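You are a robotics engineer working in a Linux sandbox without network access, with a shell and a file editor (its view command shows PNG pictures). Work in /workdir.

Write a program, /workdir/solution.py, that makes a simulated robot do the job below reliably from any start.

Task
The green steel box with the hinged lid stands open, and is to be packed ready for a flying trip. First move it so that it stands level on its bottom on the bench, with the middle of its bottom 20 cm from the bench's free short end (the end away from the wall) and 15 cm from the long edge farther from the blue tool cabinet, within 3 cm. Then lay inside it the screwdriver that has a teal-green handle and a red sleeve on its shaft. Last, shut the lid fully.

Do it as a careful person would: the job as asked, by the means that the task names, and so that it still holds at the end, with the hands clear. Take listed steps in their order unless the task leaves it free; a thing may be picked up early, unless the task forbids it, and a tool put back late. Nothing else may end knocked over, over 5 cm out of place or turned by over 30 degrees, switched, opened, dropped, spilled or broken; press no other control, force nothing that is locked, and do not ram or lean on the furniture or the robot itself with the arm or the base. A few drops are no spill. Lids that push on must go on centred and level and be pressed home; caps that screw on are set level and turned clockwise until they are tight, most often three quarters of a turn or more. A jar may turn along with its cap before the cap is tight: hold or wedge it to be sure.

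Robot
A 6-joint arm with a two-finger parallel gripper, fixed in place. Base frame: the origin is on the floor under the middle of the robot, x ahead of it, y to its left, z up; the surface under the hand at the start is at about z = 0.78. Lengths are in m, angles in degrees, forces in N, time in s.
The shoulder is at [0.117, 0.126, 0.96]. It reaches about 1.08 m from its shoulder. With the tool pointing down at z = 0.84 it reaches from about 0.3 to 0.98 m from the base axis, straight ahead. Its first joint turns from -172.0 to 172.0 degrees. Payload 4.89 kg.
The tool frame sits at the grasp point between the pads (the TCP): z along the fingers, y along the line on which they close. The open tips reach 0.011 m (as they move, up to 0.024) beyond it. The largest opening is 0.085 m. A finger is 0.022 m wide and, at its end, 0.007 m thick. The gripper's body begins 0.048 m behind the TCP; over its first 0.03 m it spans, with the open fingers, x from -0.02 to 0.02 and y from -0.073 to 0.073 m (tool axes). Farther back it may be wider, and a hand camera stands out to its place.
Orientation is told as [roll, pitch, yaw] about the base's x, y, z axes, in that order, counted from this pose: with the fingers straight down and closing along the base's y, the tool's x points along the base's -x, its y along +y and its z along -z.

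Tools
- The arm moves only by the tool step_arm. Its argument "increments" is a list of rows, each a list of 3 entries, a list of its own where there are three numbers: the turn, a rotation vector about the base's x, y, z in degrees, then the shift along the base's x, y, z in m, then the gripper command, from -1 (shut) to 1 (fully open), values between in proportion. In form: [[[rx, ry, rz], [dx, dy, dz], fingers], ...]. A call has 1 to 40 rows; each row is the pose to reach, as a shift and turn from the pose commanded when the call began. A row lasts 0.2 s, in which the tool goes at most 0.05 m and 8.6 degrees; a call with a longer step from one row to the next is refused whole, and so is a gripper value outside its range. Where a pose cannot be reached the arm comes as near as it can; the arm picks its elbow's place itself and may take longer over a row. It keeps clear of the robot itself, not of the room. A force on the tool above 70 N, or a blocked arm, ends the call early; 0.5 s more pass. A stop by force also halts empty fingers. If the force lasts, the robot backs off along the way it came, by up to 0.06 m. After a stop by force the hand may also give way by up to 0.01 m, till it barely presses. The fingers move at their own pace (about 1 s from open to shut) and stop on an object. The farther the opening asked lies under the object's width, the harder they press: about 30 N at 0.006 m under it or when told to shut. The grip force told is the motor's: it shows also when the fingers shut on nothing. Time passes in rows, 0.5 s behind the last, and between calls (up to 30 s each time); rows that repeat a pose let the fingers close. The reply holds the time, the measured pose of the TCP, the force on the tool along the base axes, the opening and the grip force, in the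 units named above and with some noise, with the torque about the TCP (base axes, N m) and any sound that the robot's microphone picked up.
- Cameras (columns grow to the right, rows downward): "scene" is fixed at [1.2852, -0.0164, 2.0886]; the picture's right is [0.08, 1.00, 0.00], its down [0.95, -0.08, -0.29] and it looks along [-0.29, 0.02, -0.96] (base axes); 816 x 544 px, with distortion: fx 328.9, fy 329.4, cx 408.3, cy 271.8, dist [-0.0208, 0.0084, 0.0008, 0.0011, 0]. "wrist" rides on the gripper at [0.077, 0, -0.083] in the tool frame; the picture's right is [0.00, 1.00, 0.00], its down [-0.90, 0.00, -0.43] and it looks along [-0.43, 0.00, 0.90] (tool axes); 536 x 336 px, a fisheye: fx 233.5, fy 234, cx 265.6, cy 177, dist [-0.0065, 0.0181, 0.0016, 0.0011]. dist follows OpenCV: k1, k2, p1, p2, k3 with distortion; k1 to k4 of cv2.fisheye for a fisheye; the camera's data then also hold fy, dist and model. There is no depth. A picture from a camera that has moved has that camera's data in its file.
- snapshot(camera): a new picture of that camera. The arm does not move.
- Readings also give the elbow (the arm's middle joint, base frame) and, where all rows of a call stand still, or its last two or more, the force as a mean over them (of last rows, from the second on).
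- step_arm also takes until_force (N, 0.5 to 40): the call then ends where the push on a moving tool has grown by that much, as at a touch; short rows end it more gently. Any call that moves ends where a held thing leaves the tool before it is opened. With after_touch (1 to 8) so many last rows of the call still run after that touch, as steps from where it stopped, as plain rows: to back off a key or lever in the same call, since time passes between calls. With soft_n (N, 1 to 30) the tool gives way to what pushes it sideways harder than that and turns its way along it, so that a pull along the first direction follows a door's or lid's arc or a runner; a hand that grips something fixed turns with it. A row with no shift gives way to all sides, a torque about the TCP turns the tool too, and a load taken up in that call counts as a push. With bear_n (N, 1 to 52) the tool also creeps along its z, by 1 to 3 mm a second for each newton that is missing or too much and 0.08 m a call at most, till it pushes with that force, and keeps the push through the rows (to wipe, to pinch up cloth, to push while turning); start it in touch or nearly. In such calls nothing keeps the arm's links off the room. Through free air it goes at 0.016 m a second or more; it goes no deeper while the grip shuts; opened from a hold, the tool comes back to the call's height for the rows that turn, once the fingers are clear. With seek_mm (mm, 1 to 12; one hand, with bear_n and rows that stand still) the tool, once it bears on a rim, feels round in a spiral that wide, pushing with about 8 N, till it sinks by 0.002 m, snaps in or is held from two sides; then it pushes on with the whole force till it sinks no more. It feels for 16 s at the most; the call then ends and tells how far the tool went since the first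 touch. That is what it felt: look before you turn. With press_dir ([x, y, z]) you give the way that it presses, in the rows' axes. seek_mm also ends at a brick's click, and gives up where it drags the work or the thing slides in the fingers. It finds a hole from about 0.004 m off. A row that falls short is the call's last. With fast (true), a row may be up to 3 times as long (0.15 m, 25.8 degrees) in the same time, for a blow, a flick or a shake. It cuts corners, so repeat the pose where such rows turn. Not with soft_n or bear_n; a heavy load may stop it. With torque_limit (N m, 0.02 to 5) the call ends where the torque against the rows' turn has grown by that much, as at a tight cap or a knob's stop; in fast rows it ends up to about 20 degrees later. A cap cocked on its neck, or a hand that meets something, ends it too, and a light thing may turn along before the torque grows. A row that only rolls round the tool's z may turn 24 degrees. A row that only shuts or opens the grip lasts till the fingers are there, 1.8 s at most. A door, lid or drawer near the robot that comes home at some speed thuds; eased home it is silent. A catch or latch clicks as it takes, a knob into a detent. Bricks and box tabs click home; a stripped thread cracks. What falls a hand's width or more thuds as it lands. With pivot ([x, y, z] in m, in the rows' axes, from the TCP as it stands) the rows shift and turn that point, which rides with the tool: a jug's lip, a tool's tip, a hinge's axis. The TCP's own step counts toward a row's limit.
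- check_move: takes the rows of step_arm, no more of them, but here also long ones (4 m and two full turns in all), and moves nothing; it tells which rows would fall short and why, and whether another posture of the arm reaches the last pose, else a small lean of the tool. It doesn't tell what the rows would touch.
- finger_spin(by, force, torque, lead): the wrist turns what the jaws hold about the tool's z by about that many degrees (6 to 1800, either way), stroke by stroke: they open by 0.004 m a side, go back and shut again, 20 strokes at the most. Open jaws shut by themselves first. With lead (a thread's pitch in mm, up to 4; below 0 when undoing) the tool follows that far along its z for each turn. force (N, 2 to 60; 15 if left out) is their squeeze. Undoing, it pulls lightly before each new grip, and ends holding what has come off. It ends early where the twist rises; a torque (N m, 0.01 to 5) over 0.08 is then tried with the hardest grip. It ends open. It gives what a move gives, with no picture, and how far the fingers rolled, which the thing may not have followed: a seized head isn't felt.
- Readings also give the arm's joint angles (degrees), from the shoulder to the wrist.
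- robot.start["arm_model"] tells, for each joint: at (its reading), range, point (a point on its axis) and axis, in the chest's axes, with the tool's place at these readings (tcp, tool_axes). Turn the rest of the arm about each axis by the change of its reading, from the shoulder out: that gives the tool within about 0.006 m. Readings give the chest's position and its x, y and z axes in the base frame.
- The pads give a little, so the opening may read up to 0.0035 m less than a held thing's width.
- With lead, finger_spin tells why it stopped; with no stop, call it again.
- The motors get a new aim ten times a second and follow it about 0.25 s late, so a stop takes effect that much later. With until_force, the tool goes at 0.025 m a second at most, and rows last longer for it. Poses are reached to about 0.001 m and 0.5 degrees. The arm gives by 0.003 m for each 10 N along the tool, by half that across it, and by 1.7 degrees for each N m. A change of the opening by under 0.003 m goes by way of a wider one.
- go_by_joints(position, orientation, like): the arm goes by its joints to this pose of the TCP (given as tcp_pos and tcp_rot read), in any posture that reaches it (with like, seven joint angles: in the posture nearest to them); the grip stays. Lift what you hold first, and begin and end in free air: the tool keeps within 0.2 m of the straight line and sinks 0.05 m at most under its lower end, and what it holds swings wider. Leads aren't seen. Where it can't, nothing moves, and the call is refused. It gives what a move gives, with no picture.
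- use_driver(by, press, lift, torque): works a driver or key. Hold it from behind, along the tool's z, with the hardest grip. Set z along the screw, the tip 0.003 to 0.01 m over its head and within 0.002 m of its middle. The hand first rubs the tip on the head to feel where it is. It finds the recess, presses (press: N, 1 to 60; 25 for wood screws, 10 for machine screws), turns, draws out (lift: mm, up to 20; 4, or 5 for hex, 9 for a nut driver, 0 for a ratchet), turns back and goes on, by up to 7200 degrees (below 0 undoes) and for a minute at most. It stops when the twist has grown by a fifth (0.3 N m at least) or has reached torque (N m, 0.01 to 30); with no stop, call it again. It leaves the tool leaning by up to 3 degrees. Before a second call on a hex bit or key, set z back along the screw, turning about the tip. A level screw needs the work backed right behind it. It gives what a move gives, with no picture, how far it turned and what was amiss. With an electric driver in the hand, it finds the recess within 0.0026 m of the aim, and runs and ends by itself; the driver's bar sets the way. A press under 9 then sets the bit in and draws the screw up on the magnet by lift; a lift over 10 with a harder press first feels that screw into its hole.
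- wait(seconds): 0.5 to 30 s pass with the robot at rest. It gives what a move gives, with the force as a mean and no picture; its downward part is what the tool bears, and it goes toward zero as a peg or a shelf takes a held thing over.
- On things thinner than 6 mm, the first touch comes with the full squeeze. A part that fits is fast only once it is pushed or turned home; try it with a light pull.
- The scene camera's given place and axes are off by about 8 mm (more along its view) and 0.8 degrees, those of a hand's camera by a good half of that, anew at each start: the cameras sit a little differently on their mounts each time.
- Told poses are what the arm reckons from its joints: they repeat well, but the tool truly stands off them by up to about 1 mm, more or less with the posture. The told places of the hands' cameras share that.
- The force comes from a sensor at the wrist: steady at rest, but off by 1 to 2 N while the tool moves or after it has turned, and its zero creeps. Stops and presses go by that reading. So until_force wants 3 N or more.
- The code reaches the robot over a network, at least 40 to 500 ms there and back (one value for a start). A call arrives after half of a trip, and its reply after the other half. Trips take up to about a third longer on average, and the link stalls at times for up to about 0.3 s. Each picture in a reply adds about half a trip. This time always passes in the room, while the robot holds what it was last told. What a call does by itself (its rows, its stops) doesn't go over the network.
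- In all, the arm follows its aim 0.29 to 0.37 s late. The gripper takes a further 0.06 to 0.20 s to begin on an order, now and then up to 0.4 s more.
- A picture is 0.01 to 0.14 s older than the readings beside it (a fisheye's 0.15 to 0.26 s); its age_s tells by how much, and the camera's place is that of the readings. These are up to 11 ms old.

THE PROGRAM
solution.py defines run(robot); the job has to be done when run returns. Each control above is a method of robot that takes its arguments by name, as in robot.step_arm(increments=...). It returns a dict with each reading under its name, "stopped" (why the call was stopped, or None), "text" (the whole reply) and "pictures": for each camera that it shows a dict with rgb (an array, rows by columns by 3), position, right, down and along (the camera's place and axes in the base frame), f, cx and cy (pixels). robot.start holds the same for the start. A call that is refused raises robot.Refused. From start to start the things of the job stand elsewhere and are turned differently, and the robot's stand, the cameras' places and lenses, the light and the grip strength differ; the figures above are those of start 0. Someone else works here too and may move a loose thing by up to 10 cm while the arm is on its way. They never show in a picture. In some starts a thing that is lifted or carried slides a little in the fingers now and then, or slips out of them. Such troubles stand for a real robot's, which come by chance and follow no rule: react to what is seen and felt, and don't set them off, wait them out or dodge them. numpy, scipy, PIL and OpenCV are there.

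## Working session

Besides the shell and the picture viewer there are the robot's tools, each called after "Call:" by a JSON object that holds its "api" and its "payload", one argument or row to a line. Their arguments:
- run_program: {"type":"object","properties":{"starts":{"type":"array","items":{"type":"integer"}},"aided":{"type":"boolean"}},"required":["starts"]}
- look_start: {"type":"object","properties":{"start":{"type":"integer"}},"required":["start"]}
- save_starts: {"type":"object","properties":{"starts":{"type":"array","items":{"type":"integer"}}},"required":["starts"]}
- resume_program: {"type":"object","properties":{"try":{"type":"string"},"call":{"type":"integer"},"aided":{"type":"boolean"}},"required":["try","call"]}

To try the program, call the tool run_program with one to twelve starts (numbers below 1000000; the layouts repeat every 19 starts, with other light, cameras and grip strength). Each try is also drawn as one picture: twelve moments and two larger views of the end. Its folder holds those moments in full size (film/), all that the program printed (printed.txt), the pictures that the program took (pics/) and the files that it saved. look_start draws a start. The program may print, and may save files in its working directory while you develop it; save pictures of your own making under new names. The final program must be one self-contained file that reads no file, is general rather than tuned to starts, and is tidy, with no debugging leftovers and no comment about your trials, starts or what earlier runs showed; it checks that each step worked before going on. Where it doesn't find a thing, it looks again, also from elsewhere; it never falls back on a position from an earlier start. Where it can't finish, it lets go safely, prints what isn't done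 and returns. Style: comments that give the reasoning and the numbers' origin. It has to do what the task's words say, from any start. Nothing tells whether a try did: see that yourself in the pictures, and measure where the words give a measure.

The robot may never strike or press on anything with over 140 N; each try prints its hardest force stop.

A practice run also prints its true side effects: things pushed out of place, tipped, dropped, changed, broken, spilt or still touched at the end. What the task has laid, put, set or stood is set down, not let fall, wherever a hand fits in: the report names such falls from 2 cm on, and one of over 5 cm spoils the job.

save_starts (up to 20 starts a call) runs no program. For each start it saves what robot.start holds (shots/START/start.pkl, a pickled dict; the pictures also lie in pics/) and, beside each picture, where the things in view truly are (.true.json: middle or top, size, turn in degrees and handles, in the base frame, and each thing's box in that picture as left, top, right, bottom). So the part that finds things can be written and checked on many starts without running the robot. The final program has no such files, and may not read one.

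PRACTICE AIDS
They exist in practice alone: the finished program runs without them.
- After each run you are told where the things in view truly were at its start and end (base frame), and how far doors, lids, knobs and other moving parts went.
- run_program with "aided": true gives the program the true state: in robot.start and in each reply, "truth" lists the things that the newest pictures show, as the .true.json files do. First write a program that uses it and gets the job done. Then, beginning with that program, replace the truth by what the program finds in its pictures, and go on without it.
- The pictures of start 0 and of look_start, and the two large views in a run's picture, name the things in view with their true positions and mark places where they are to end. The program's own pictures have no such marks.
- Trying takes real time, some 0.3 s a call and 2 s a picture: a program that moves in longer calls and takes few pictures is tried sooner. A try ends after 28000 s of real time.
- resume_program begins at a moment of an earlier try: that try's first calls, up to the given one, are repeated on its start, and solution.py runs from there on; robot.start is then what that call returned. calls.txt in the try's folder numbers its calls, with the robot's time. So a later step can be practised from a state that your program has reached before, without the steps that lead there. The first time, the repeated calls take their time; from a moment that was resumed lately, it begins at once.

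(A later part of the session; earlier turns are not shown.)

Call:
{"api": "run_program", "payload": {
  "starts": [1000,1001,1002,1003,1004,1005,1006,1007,1008,1009,1010,1011],
  "aided": false
}}

```text
start 1000: the program ran to its end; ended at 275 s after 129 calls; force stops 0; side effects: none; picture: runs/029_start1000/film.png
truly, at the start (base frame, m): steel battery box middle [0.792, -0.138, 0.817], turned 0.0 degrees; bare bench edge top [1.08, -0.075, 0.78], turned 180.0 degrees; teal screwdriver middle [0.602, 0.462, 0.791], turned 77.0 degrees; steel battery box top [0.792, -0.138, 0.783], turned 0.0 degrees; battery box lid middle [0.792, -0.045, 0.927], turned to 105.0 degrees (shut 0.0, open 105.0)
truly, at the end (base frame, m): steel battery box middle [0.657, -0.049, 0.817], turned -179.0 degrees; bare bench edge top [1.08, -0.075, 0.78], turned 180.0 degrees; battery box lid middle [0.657, -0.047, 0.859], turned to -0.0 degrees (shut 0.0, open 105.0); orange left-turning propeller middle [0.9, 0.126, 0.783], turned -81.0 degrees
truly, parts that move: battery box lid turns from 0 (shut) to 105 (open) degrees: 105 at the start, -0 to 105 on the way, -0 at the end; roll stick turns from 0 (shut) to 22 (open) degrees: -0 at the start, -0 to -0 on the way, -0 at the end; transmitter model wheel turns from 0 (shut) to 360 (open) degrees: -0 at the start, -0 to -0 on the way, -0 at the end; pitch stick turns from 0 (shut) to 24 (open) degrees: -0.1 at the start, -0.1 to -0.1 on the way, -0.1 at the end; transmitter select key slides from 0 (shut) to 1 (open) mm: -0 at the start, -0 to -0 on the way, -0 at the end; front right motor turns from 0 (shut) to 360 (open) degrees: -0 at the start, -0 to -0 on the way, -0 at the end
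Looking again: a move was cut short (stopped in row 8: the held thing left the tool; the commanded pose is now the measured one).
Done: the box stands 1 mm from its place, with the screwdriver inside and the lid shut.

start 1001: the program ran to its end; ended at 223 s after 122 calls; force stops 0; side effects: none; picture: runs/029_start1001/film.png
truly, at the start (base frame, m): steel battery box middle [1.009, -0.182, 0.817], turned 0.0 degrees; bare bench edge top [1.03, -0.125, 0.78], turned 180.0 degrees; teal screwdriver middle [0.552, 0.412, 0.791], turned 77.0 degrees; steel battery box top [1.009, -0.182, 0.783], turned 0.0 degrees; battery box lid middle [1.009, -0.089, 0.927], turned to 105.0 degrees (shut 0.0, open 105.0)
truly, at the end (base frame, m): steel battery box middle [0.608, -0.096, 0.817], turned -179.0 degrees; bare bench edge top [1.03, -0.125, 0.78], turned 180.0 degrees; battery box lid middle [0.608, -0.094, 0.859], turned to -0.0 degrees (shut 0.0, open 105.0); orange left-turning propeller middle [0.85, 0.076, 0.783], turned -81.0 degrees
truly, parts that move: battery box lid turns from 0 (shut) to 105 (open) degrees: 105 at the start, -0 to 105 on the way, -0 at the end; roll stick turns from 0 (shut) to 22 (open) degrees: -0 at the start, -0 to -0 on the way, -0 at the end; transmitter model wheel turns from 0 (shut) to 360 (open) degrees: -0 at the start, -0 to -0 on the way, -0 at the end; pitch stick turns from 0 (shut) to 24 (open) degrees: -0.1 at the start, -0.1 to -0.1 on the way, -0.1 at the end; beeper switch turns from -16 (shut) to 16 (open) degrees: -16 at the start, -16 to -16 on the way, -16 at the end; transmitter select key slides from 0 (shut) to 1 (open) mm: -0 at the start, -0 to -0 on the way, -0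 at the end; front right motor turns from 0 (shut) to 360 (open) degrees: -0 at the start, -0 to -0 on the way, -0 at the end
Done: the box stands 4 mm from its place, with the screwdriver inside and the lid shut.

start 1002: the program ran to its end; ended at 256 s after 140 calls; force stops 0; side effects: none; picture: runs/029_start1002/film.png
truly, at the start (base frame, m): steel battery box middle [1.02, -0.034, 0.817], turned 0.0 degrees; bare bench edge top [1.03, -0.025, 0.78], turned 180.0 degrees; teal screwdriver middle [0.552, 0.512, 0.791], turned 77.0 degrees; steel battery box top [1.02, -0.034, 0.783], turned 0.0 degrees; battery box lid middle [1.02, 0.059, 0.927], turned to 105.0 degrees (shut 0.0, open 105.0); steel tweezers middle [0.571, 0.372, 0.782], turned -174.0 degrees; striped hex driver middle [0.566, 0.431, 0.787], turned -82.0 degrees; blue screwdriver middle [0.465, 0.483, 0.792], turned -109.0 degrees; grey nut driver middle [0.512, 0.474, 0.792], turned -102.0 degrees; red screwdriver middle [0.637, 0.301, 0.792], turned -95.0 degrees; black hex driver middle [0.58, 0.469, 0.787], turned 105.0 degrees; 200 mm cable tie middle [0.632, 0.458, 0.796], turned 97.0 degrees; grey shrink tube middle [0.627, 0.436, 0.784], turned 102.0 degrees
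truly, at the end (base frame, m): steel battery box middle [0.609, 0.002, 0.817], turned -179.0 degrees; bare bench edge top [1.03, -0.025, 0.78], turned 180.0 degrees; battery box lid middle [0.609, 0.004, 0.859], turned to -0.0 degrees (shut 0.0, open 105.0); orange left-turning propeller middle [0.85, 0.176, 0.783], turned -81.0 degrees
truly, parts that move: battery box lid turns from 0 (shut) to 105 (open) degrees: 105 at the start, -0 to 105 on the way, -0 at the end; transmitter model wheel turns from 0 (shut) to 360 (open) degrees: -0 at the start, -0 to -0 on the way, -0 at the end; roll stick turns from 0 (shut) to 22 (open) degrees: -0 at the start, -0 to -0 on the way, -0 at the end; pitch stick turns from 0 (shut) to 24 (open) degrees: -0.1 at the start, -0.1 to -0.1 on the way, -0.1 at the end; transmitter select key slides from 0 (shut) to 1 (open) mm: -0 at the start, -0 to -0 on the way, -0 at the end; front right motor turns from 0 (shut) to 360 (open) degrees: -0 at the start, -0 to -0 on the way, -0 at the end
Done: the box stands 3 mm from its place, with the screwdriver inside and the lid shut.

start 1003: the program ran to its end; ended at 179 s after 100 calls; force stops 0; side effects: none; picture: runs/029_start1003/film.png
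truly, at the start (base frame, m): steel battery box middle [0.782, -0.063, 0.817], turned 0.0 degrees; bare bench edge top [1.03, -0.025, 0.78], turned -180.0 degrees; teal screwdriver middle [0.552, 0.512, 0.791], turned 77.0 degrees; steel battery box top [0.782, -0.063, 0.783], turned 0.0 degrees; battery box lid middle [0.782, 0.03, 0.927], turned to 105.0 degrees (shut 0.0, open 105.0)
truly, at the end (base frame, m): steel battery box middle [0.61, 0.01, 0.817], turned -179.0 degrees; bare bench edge top [1.03, -0.025, 0.78], turned -180.0 degrees; battery box lid middle [0.609, 0.013, 0.859], turned to -0.0 degrees (shut 0.0, open 105.0); orange left-turning propeller middle [0.85, 0.176, 0.783], turned -81.0 degrees
truly, parts that move: battery box lid turns from 0 (shut) to 105 (open) degrees: 105 at the start, -0 to 105 on the way, -0 at the end; transmitter model wheel turns from 0 (shut) to 360 (open) degrees: -0 at the start, -0 to -0 on the way, -0 at the end; roll stick turns from 0 (shut) to 22 (open) degrees: -0 at the start, -0 to -0 on the way, -0 at the end; pitch stick turns from 0 (shut) to 24 (open) degrees: -0.1 at the start, -0.1 to -0.1 on the way, -0.1 at the end; transmitter select key slides from 0 (shut) to 1 (open) mm: -0 at the start, -0 to -0 on the way, -0 at the end; front right motor turns from 0 (shut) to 360 (open) degrees: -0 at the start, -0 to -0 on the way, -0 at the end
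Done: the box stands 9 mm from its place, with the screwdriver inside and the lid shut.

start 1004: the program ran to its end; ended at 255 s after 120 calls; force stops 0; side effects: none; picture: runs/029_start1004/film.png
truly, at the start (base frame, m): steel battery box middle [1.051, -0.064, 0.817], turned 0.0 degrees; bare bench edge top [1.08, -0.025, 0.78], turned 180.0 degrees; teal screwdriver middle [0.602, 0.512, 0.791], turned 77.0 degrees; steel battery box top [1.051, -0.064, 0.783], turned 0.0 degrees; battery box lid middle [1.051, 0.029, 0.927], turned to 105.0 degrees (shut 0.0, open 105.0); steel tweezers middle [0.621, 0.372, 0.782], turned -174.0 degrees; striped hex driver middle [0.616, 0.431, 0.787], turned -82.0 degrees; red screwdriver middle [0.687, 0.3, 0.792], turned -95.0 degrees; blue screwdriver middle [0.515, 0.483, 0.792], turned -109.0 degrees; grey nut driver middle [0.562, 0.474, 0.792], turned -102.0 degrees; black hex driver middle [0.63, 0.469, 0.787], turned 105.0 degrees; 200 mm cable tie middle [0.682, 0.457, 0.796], turned 97.0 degrees; grey shrink tube middle [0.677, 0.435, 0.784], turned 102.0 degrees; 250 mm cable tie middle [0.694, 0.456, 0.783], turned 96.0 degrees; orange precision screwdriver middle [0.66, 0.469, 0.787], turned -92.0 degrees; 250 mm cable tie middle [0.699, 0.469, 0.783], turned 96.0 degrees
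truly, at the end (base frame, m): steel battery box middle [0.658, 0.0, 0.817], turned -179.0 degrees; bare bench edge top [1.08, -0.025, 0.78], turned 180.0 degrees; battery box lid middle [0.658, 0.002, 0.859], turned to -0.0 degrees (shut 0.0, open 105.0); orange left-turning propeller middle [0.9, 0.175, 0.783], turned -81.0 degrees
truly, parts that move: battery box lid turns from 0 (shut) to 105 (open) degrees: 105 at the start, -0 to 105 on the way, -0 at the end; roll stick turns from 0 (shut) to 22 (open) degrees: -0 at the start, -0 to -0 on the way, -0 at the end; transmitter model wheel turns from 0 (shut) to 360 (open) degrees: -0 at the start, -0 to -0 on the way, -0 at the end; transmitter select key slides from 0 (shut) to 1 (open) mm: -0 at the start, -0 to -0 on the way, -0 at the end; pitch stick turns from 0 (shut) to 24 (open) degrees: -0.1 at the start, -0.1 to -0.1 on the way, -0.1 at the end; front right motor turns from 0 (shut) to 360 (open) degrees: -0 at the start, -0 to -0 on the way, -0 at the end
Done: the box stands 2 mm from its place, with the screwdriver inside and the lid shut.

start 1005: the program ran to its end; ended at 188 s after 104 calls; force stops 0; side effects: none; picture: runs/029_start1005/film.png
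truly, at the start (base frame, m): steel battery box middle [0.824, -0.101, 0.817], turned 0.0 degrees; bare bench edge top [1.03, -0.025, 0.78], turned 180.0 degrees; teal screwdriver middle [0.552, 0.512, 0.791], turned 77.0 degrees; steel battery box top [0.824, -0.101, 0.783], turned 0.0 degrees; battery box lid middle [0.824, -0.008, 0.927], turned to 105.0 degrees (shut 0.0, open 105.0); steel tweezers middle [0.571, 0.372, 0.782], turned -174.0 degrees; red screwdriver middle [0.637, 0.3, 0.792], turned -95.0 degrees; striped hex driver middle [0.566, 0.431, 0.787], turned -82.0 degrees; blue screwdriver middle [0.465, 0.483, 0.792], turned -109.0 degrees; grey nut driver middle [0.512, 0.474, 0.792], turned -102.0 degrees; black hex driver middle [0.58, 0.469, 0.787], turned 105.0 degrees; 200 mm cable tie middle [0.632, 0.457, 0.796], turned 97.0 degrees; grey shrink tube middle [0.627, 0.435, 0.784], turned 102.0 degrees; 250 mm cable tie middle [0.644, 0.456, 0.783], turned 96.0 degrees; orange precision screwdriver middle [0.61, 0.469, 0.787], turned -92.0 degrees; 250 mm cable tie middle [0.649, 0.469, 0.783], turned 96.0 degrees
truly, at the end (base frame, m): steel battery box middle [0.611, 0.005, 0.817], turned -179.0 degrees; bare bench edge top [1.03, -0.025, 0.78], turned 180.0 degrees; battery box lid middle [0.61, 0.007, 0.859], turned to -0.0 degrees (shut 0.0, open 105.0); orange left-turning propeller middle [0.85, 0.175, 0.783], turned -81.0 degrees
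truly, parts that move: battery box lid turns from 0 (shut) to 105 (open) degrees: 105 at the start, -0 to 105 on the way, -0 at the end; transmitter model wheel turns from 0 (shut) to 360 (open) degrees: -0 at the start, -0 to -0 on the way, -0 at the end; roll stick turns from 0 (shut) to 22 (open) degrees: -0 at the start, -0 to -0 on the way, -0 at the end; pitch stick turns from 0 (shut) to 24 (open) degrees: -0.1 at the start, -0.1 to -0.1 on the way, -0.1 at the end; transmitter select key slides from 0 (shut) to 1 (open) mm: -0 at the start, -0 to -0 on the way, -0 at the end; front right motor turns from 0 (shut) to 360 (open) degrees: -0 at the start, -0 to -0 on the way, -0 at the end
Done: the box stands 5 mm from its place, with the screwdriver inside and the lid shut.

start 1006: the program ran to its end; ended at 201 s after 109 calls; force stops 0; side effects: none; picture: runs/029_start1006/film.png
truly, at the start (base frame, m): steel battery box middle [0.982, -0.149, 0.817], turned 0.0 degrees; teal screwdriver middle [0.552, 0.462, 0.791], turned 77.0 degrees; steel battery box top [0.982, -0.149, 0.783], turned 0.0 degrees; battery box lid middle [0.982, -0.056, 0.927], turned to 105.0 degrees (shut 0.0, open 105.0)
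truly, at the end (base frame, m): steel battery box middle [0.607, -0.048, 0.817], turned -179.0 degrees; bare bench edge top [1.03, -0.075, 0.78], turned 180.0 degrees; battery box lid middle [0.607, -0.045, 0.859], turned to -0.0 degrees (shut 0.0, open 105.0); orange left-turning propeller middle [0.85, 0.126, 0.783], turned -81.0 degrees
truly, parts that move: battery box lid turns from 0 (shut) to 105 (open) degrees: 105 at the start, -0 to 105 on the way, -0 at the end; roll stick turns from 0 (shut) to 22 (open) degrees: -0 at the start, -0 to -0 on the way, -0 at the end; transmitter model wheel turns from 0 (shut) to 360 (open) degrees: -0 at the start, -0 to -0 on the way, -0 at the end; pitch stick turns from 0 (shut) to 24 (open) degrees: -0.1 at the start, -0.1 to -0.1 on the way, -0.1 at the end; transmitter select key slides from 0 (shut) to 1 (open) mm: -0 at the start, -0 to -0 on the way, -0 at the end; front right motor turns from 0 (shut) to 360 (open) degrees: -0 at the start, -0 to -0 on the way, -0 at the end
Done: the box stands 5 mm from its place, with the screwdriver inside and the lid shut.

start 1007: the program ran to its end; ended at 210 s after 106 calls; force stops 0; side effects: none; picture: runs/029_start1007/film.png
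truly, at the start (base frame, m): steel battery box middle [0.732, -0.074, 0.817], turned 0.0 degrees; bare bench edge top [1.08, -0.075, 0.78], turned -180.0 degrees; teal screwdriver middle [0.602, 0.462, 0.791], turned 77.0 degrees; steel battery box top [0.732, -0.074, 0.783], turned 0.0 degrees; battery box lid middle [0.732, 0.019, 0.927], turned to 105.0 degrees (shut 0.0, open 105.0); red screwdriver middle [0.687, 0.251, 0.792], turned -95.0 degrees
truly, at the end (base frame, m): steel battery box middle [0.657, -0.045, 0.817], turned -179.0 degrees; bare bench edge top [1.08, -0.075, 0.78], turned -180.0 degrees; battery box lid middle [0.657, -0.042, 0.859], turned to -0.0 degrees (shut 0.0, open 105.0); orange left-turning propeller middle [0.9, 0.126, 0.783], turned -81.0 degrees
truly, parts that move: battery box lid turns from 0 (shut) to 105 (open) degrees: 105 at the start, -0 to 105 on the way, -0 at the end; roll stick turns from 0 (shut) to 22 (open) degrees: -0 at the start, -0 to -0 on the way, -0 at the end; transmitter model wheel turns from 0 (shut) to 360 (open) degrees: -0 at the start, -0 to -0 on the way, -0 at the end; pitch stick turns from 0 (shut) to 24 (open) degrees: -0.1 at the start, -0.1 to -0.1 on the way, -0.1 at the end; front right motor turns from 0 (shut) to 360 (open) degrees: -0 at the start, -0 to -0 on the way, -0 at the end
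Done: the box stands 4 mm from its place, with the screwdriver inside and the lid shut.

start 1008: the program ran to its end; ended at 246 s after 107 calls; force stops 0; side effects: none; picture: runs/029_start1008/film.png
truly, at the start (base frame, m): steel battery box middle [0.759, -0.05, 0.817], turned 0.0 degrees; bare bench edge top [0.98, -0.075, 0.78], turned -180.0 degrees; teal screwdriver middle [0.502, 0.462, 0.791], turned 77.0 degrees; steel battery box top [0.759, -0.05, 0.783], turned 0.0 degrees; battery box lid middle [0.759, 0.043, 0.927], turned to 105.0 degrees (shut 0.0, open 105.0); red screwdriver middle [0.587, 0.251, 0.792], turned -95.0 degrees
truly, at the end (base frame, m): steel battery box middle [0.561, -0.049, 0.817], turned -180.0 degrees; bare bench edge top [0.98, -0.075, 0.78], turned -180.0 degrees; battery box lid middle [0.561, -0.047, 0.859], turned to -0.0 degrees (shut 0.0, open 105.0); orange left-turning propeller middle [0.8, 0.126, 0.783], turned -81.0 degrees
truly, parts that move: battery box lid turns from 0 (shut) to 105 (open) degrees: 105 at the start, -0 to 105 on the way, -0 at the end; roll stick turns from 0 (shut) to 22 (open) degrees: -0 at the start, -0 to -0 on the way, -0 at the end; transmitter model wheel turns from 0 (shut) to 360 (open) degrees: -0 at the start, -0 to -0 on the way, -0 at the end; pitch stick turns from 0 (shut) to 24 (open) degrees: -0.1 at the start, -0.1 to -0.1 on the way, -0.1 at the end; transmitter select key slides from 0 (shut) to 1 (open) mm: -0 at the start, -0 to -0 on the way, -0 at the end; transmitter back key slides from 0 (shut) to 1 (open) mm: -0 at the start, -0 to -0 on the way, -0 at the end; transmitter cal key slides from 0 (shut) to 1 (open) mm: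 -0 at the start, -0 to -0 on the way, -0 at the end; yaw stick turns from 0 (shut) to 22 (open) degrees: -0 at the start, -0 to -0 on the way, -0 at the end
Done: the box stands 3 mm from its place, with the screwdriver inside and the lid shut.

start 1009: the program ran to its end; ended at 236 s after 108 calls; force stops 0; side effects: none; picture: runs/029_start1009/film.png
truly, at the start (base frame, m): steel battery box middle [0.778, -0.021, 0.817], turned 0.0 degrees; bare bench edge top [1.03, -0.075, 0.78], turned -180.0 degrees; teal screwdriver middle [0.552, 0.462, 0.791], turned 77.0 degrees; steel battery box top [0.778, -0.021, 0.783], turned 0.0 degrees; battery box lid middle [0.778, 0.072, 0.927], turned to 105.0 degrees (shut 0.0, open 105.0)
truly, at the end (base frame, m): steel battery box middle [0.609, -0.047, 0.817], turned -179.0 degrees; bare bench edge top [1.03, -0.075, 0.78], turned -180.0 degrees; battery box lid middle [0.609, -0.045, 0.859], turned to -0.0 degrees (shut 0.0, open 105.0); orange left-turning propeller middle [0.85, 0.126, 0.783], turned -81.0 degrees
truly, parts that move: battery box lid turns from 0 (shut) to 105 (open) degrees: 105 at the start, -0 to 105 on the way, -0 at the end; roll stick turns from 0 (shut) to 22 (open) degrees: -0 at the start, -0 to -0 on the way, -0 at the end; transmitter model wheel turns from 0 (shut) to 360 (open) degrees: -0 at the start, -0 to -0 on the way, -0 at the end; pitch stick turns from 0 (shut) to 24 (open) degrees: -0.1 at the start, -0.1 to -0.1 on the way, -0.1 at the end; transmitter select key slides from 0 (shut) to 1 (open) mm: -0 at the start, -0 to -0 on the way, -0 at the end; transmitter back key slides from 0 (shut) to 1 (open) mm: -0 at the start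, -0 to -0 on the way, -0 at the end; front right motor turns from 0 (shut) to 360 (open) degrees: -0 at the start, -0 to -0 on the way, -0 at the end
Done: the box stands 1 mm from its place, with the screwdriver inside and the lid shut.

start 1010: the program ran to its end; ended at 217 s after 116 calls; force stops 0; side effects: none; picture: runs/029_start1010/film.png
truly, at the start (base frame, m): steel battery box middle [1.073, -0.061, 0.817], turned 0.0 degrees; bare bench edge top [1.03, -0.075, 0.78], turned 180.0 degrees; teal screwdriver middle [0.552, 0.462, 0.791], turned 77.0 degrees; steel battery box top [1.073, -0.061, 0.783], turned 0.0 degrees; battery box lid middle [1.073, 0.032, 0.927], turned to 105.0 degrees (shut 0.0, open 105.0); red screwdriver middle [0.637, 0.251, 0.792], turned -95.0 degrees; steel tweezers middle [0.571, 0.322, 0.782], turned -174.0 degrees; white parts tray middle [0.726, 0.276, 0.797], turned -178.0 degrees; 200 mm cable tie middle [0.632, 0.408, 0.796], turned 97.0 degrees; striped hex driver middle [0.566, 0.381, 0.787], turned -82.0 degrees; grey shrink tube middle [0.627, 0.386, 0.784], turned 102.0 degrees; black hex driver middle [0.58, 0.419, 0.787], turned 105.0 degrees; 250 mm cable tie middle [0.644, 0.407, 0.783], turned 96.0 degrees; 250 mm cable tie middle [0.656, 0.409, 0.783], turned 96.0 degrees; 200 mm cable tie middle [0.66, 0.411, 0.784], turned 96.0 degrees; 250 mm cable tie middle [0.649, 0.419, 0.783], turned 96.0 degrees
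truly, at the end (base frame, m): steel battery box middle [0.607, -0.037, 0.817], turned -179.0 degrees; bare bench edge top [1.03, -0.075, 0.78], turned 180.0 degrees; battery box lid middle [0.607, -0.034, 0.859], turned to -0.0 degrees (shut 0.0, open 105.0); orange left-turning propeller middle [0.85, 0.126, 0.783], turned -81.0 degrees
truly, parts that move: battery box lid turns from 0 (shut) to 105 (open) degrees: 105 at the start, -0 to 105 on the way, -0 at the end; roll stick turns from 0 (shut) to 22 (open) degrees: -0 at the start, -0 to -0 on the way, -0 at the end; transmitter model wheel turns from 0 (shut) to 360 (open) degrees: -0 at the start, -0 to -0 on the way, -0 at the end; pitch stick turns from 0 (shut) to 24 (open) degrees: -0.1 at the start, -0.1 to -0.1 on the way, -0.1 at the end; transmitter select key slides from 0 (shut) to 1 (open) mm: -0 at the start, -0 to -0 on the way, -0 at the end; beeper switch turns from -16 (shut) to 16 (open) degrees: -16 at the start, -16 to -16 on the way, -16 at the end; front right motor turns from 0 (shut) to 360 (open) degrees: -0 at the start, -0 to -0 on the way, -0 at the end
Done: the box stands 13 mm from its place, with the screwdriver inside and the lid shut.

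start 1011: the program ran to its end; ended at 210 s after 119 calls; force stops 0; side effects: none; picture: runs/029_start1011/film.png
truly, at the start (base frame, m): steel battery box middle [0.905, -0.096, 0.817], turned 0.0 degrees; bare bench edge top [1.03, -0.025, 0.78], turned 180.0 degrees; teal screwdriver middle [0.552, 0.512, 0.791], turned 77.0 degrees; steel battery box top [0.905, -0.096, 0.783], turned 0.0 degrees; battery box lid middle [0.905, -0.003, 0.927], turned to 105.0 degrees (shut 0.0, open 105.0); steel tweezers middle [0.571, 0.372, 0.782], turned -174.0 degrees; red screwdriver middle [0.637, 0.3, 0.792], turned -95.0 degrees; striped hex driver middle [0.566, 0.431, 0.787], turned -82.0 degrees; 200 mm cable tie middle [0.632, 0.457, 0.796], turned 97.0 degrees; black hex driver middle [0.58, 0.469, 0.787], turned 105.0 degrees; grey shrink tube middle [0.627, 0.435, 0.784], turned 102.0 degrees; grey nut driver middle [0.512, 0.474, 0.792], turned -102.0 degrees; blue screwdriver middle [0.465, 0.483, 0.792], turned -109.0 degrees; 250 mm cable tie middle [0.644, 0.456, 0.783], turned 96.0 degrees; white parts tray middle [0.726, 0.326, 0.797], turned -178.0 degrees; orange precision screwdriver middle [0.61, 0.469, 0.787], turned -92.0 degrees
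truly, at the end (base frame, m): steel battery box middle [0.611, 0.001, 0.817], turned -179.0 degrees; bare bench edge top [1.03, -0.025, 0.78], turned 180.0 degrees; battery box lid middle [0.611, 0.003, 0.859], turned to -0.0 degrees (shut 0.0, open 105.0); orange left-turning propeller middle [0.85, 0.175, 0.783], turned -81.0 degrees
truly, parts that move: battery box lid turns from 0 (shut) to 105 (open) degrees: 105 at the start, -0 to 105 on the way, -0 at the end; transmitter model wheel turns from 0 (shut) to 360 (open) degrees: -0 at the start, -0 to -0 on the way, -0 at the end; roll stick turns from 0 (shut) to 22 (open) degrees: -0 at the start, -0 to -0 on the way, -0 at the end; pitch stick turns from 0 (shut) to 24 (open) degrees: -0.1 at the start, -0.1 to -0.1 on the way, -0.1 at the end; transmitter select key slides from 0 (shut) to 1 (open) mm: -0 at the start, -0 to -0 on the way, -0 at the end; beeper switch turns from -16 (shut) to 16 (open) degrees: -16 at the start, -16 to -16 on the way, -16 at the end; transmitter back key slides from 0 (shut) to 1 (open) mm: -0 at the start, -0 to -0 on the way, -0 at the end; throttle stick turns from -24 (shut) to 24 (open) degrees: -24 at the start, -24 to -24 on the way, -24 at the end
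Looking again: the box is no longer where it was.
Done: the box stands 2 mm from its place, with the screwdriver inside and the lid shut.
```

```bash
cd /workdir && ls runs/029_start1000 runs/029_start1000/pics runs/029_start1000/film; cat runs/029_start1000/calls.txt | cut -c1-170 | tail -75; python3 - <<'E'
import math
d={1000:((.657,-.049),(1.08,-.075)),1001:((.608,-.096),(1.03,-.125)),1002:((.609,.002),(1.03,-.025)),1003:((.61,.01),(1.03,-.025)),1004:((.658,0),(1.08,-.025)),1005:((.611,.005),(1.03,-.025)),1006:((.607,-.048),(1.03,-.075)),1007:((.657,-.045),(1.08,-.075)),1008:((.561,-.049),(.98,-.075)),1009:((.609,-.047),(1.03,-.075)),1010:((.607,-.037),(1.03,-.075)),1011:((.611,.001),(1.03,-.025))}
for k,(b,e) in d.items(): print(k, round(1000*math.hypot(b[0]-e[0]+.42,b[1]-e[1]-.025),1))
E
```

```text
runs/029_start1000:
calls.txt
film
film.png
pics
printed.txt
solution.py

runs/029_start1000/film:
00_0s.png
01_16s.png
02_40s.png
03_59s.png
04_80s.png
05_105s.png
06_123s.png
07_146s.png
08_173s.png
09_203s.png
10_240s.png
11_275s.png

runs/029_start1000/pics:
000_scene.json
000_scene.png
000_wrist.json
000_wrist.png
004_wrist.json
004_wrist.png
008_wrist.json
008_wrist.png
012_wrist.json
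012_wrist.png
016_wrist.json
016_wrist.png
020_wrist.json
020_wrist.png
026_wrist.json
026_wrist.png
030_wrist.json
030_wrist.png
048_wrist.json
048_wrist.png
051_wrist.json
051_wrist.png
055_wrist.json
055_wrist.png
060_wrist.json
060_wrist.png
064_wrist.json
064_wrist.png
074_wrist.json
074_wrist.png
079_wrist.json
079_wrist.png
083_wrist.json
083_wrist.png
099_wrist.json
099_wrist.png
102_wrist.json
102_wrist.png
106_wrist.json
106_wrist.png
111_wrist.json
111_wrist.png
114_wrist.json
114_wrist.png
123_wrist.json
123_wrist.png
135_wrist.json
135_wrist.png
140_wrist.json
140_wrist.png
144_wrist.json
144_wrist.png
147_wrist.json
147_wrist.png
160_wrist.json
160_wrist.png
55 121.3 s step_arm
56 122.7 s wait
57 123.1 s snapshot
58 124.9 s step_arm
59 130.4 s step_arm
60 131.8 s wait
61 132.2 s snapshot
62 136.6 s step_arm
63 138.0 s wait
64 138.4 s snapshot
65 140.3 s step_arm
66 141.7 s wait
67 144.3 s step_arm
68 145.7 s wait
69 150.4 s step_arm
70 152.9 s step_arm
71 154.3 s wait
72 155.8 s step_arm
73 157.5 s step_arm
74 159.6 s step_arm
75 161.8 s step_arm
76 163.2 s wait
77 163.7 s snapshot
78 166.7 s step_arm
79 168.1 s wait
80 168.5 s snapshot
81 171.7 s step_arm
82 173.1 s wait
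83 173.5 s snapshot
84 176.0 s step_arm
85 181.5 s step_arm
86 182.9 s wait
87 183.3 s snapshot
88 187.8 s step_arm
89 189.3 s wait
90 189.7 s snapshot
91 191.6 s step_arm
92 193.0 s wait
93 195.6 s step_arm
94 197.0 s wait
95 198.7 s step_arm
96 201.6 s step_arm
97 202.9 s wait
98 203.4 s snapshot
99 205.1 s wait
100 208.4 s step_arm
101 210.7 s step_arm
102 213.4 s step_arm
103 215.6 s step_arm
104 217.5 s step_arm
105 219.6 s step_arm
106 221.9 s step_arm
107 223.3 s wait
108 223.8 s snapshot
109 227.8 s step_arm
110 234.0 s step_arm
111 235.4 s wait
112 235.8 s snapshot
113 240.0 s step_arm
114 241.4 s wait
115 241.9 s snapshot
116 244.9 s step_arm
117 246.3 s wait
118 246.7 s snapshot
119 248.9 s step_arm
120 250.3 s wait
121 258.5 s step_arm
122 259.9 s wait
123 264.6 s step_arm
124 266.0 s step_arm
125 268.0 s step_arm
126 270.2 s step_arm
127 272.8 s step_arm
128 274.2 s wait
129 274.6 s snapshot
1000 3.2
1001 4.5
1002 2.2
1003 10.0
1004 2.0
1005 5.1
1006 3.6
1007 5.8
1008 1.4
1009 3.2
1010 13.3
1011 1.4
```

View /workdir/runs/029_start1000/film.png

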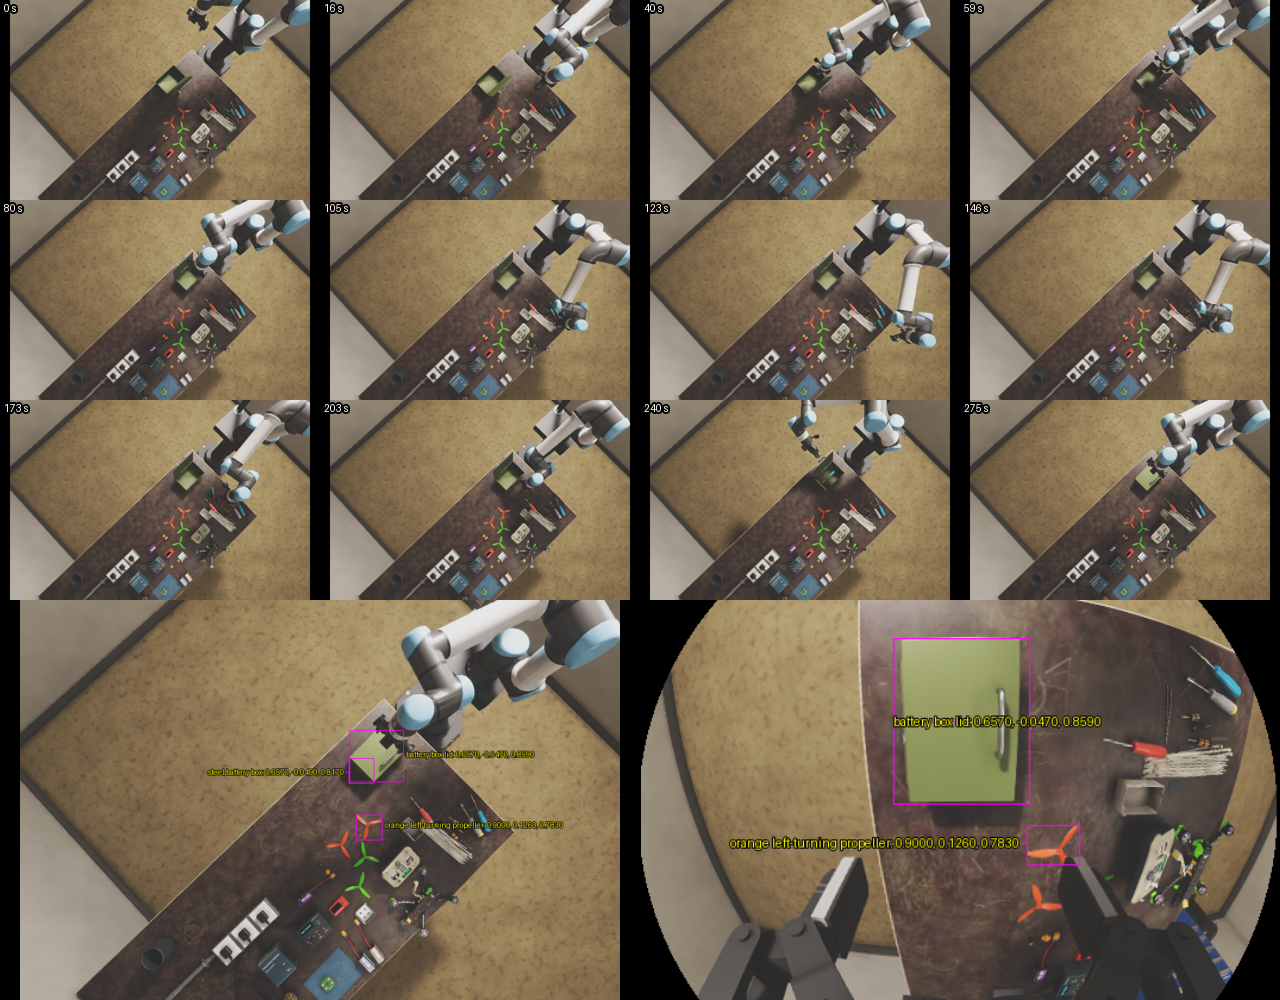

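```bash
cd /workdir && cat > inside.py <<'E'
import sys,glob,cv2,numpy as np
tiles=[]
for r in sorted(glob.glob(f'runs/{sys.argv[1]}_start*')):
    p=sorted(glob.glob(r+'/pics/*_wrist.png'))[-5]
    im=cv2.imread(p)[0:230,150:380]
    im=cv2.resize(im,None,fx=1.4,fy=1.4,interpolation=cv2.INTER_CUBIC)
    im=np.uint8(255*(im/255.)**0.75)
    cv2.putText(im,r.split('start')[1],(4,18),0,0.6,(0,255,255),2)
    tiles.append(im)
while len(tiles)%4: tiles.append(0*tiles[0])
cv2.imwrite(f'pics/inside_{sys.argv[1]}.png',np.vstack([np.hstack(tiles[i:i+4]) for i in range(0,len(tiles),4)]))
E
python3 inside.py 029
```

```text
(no output)
```

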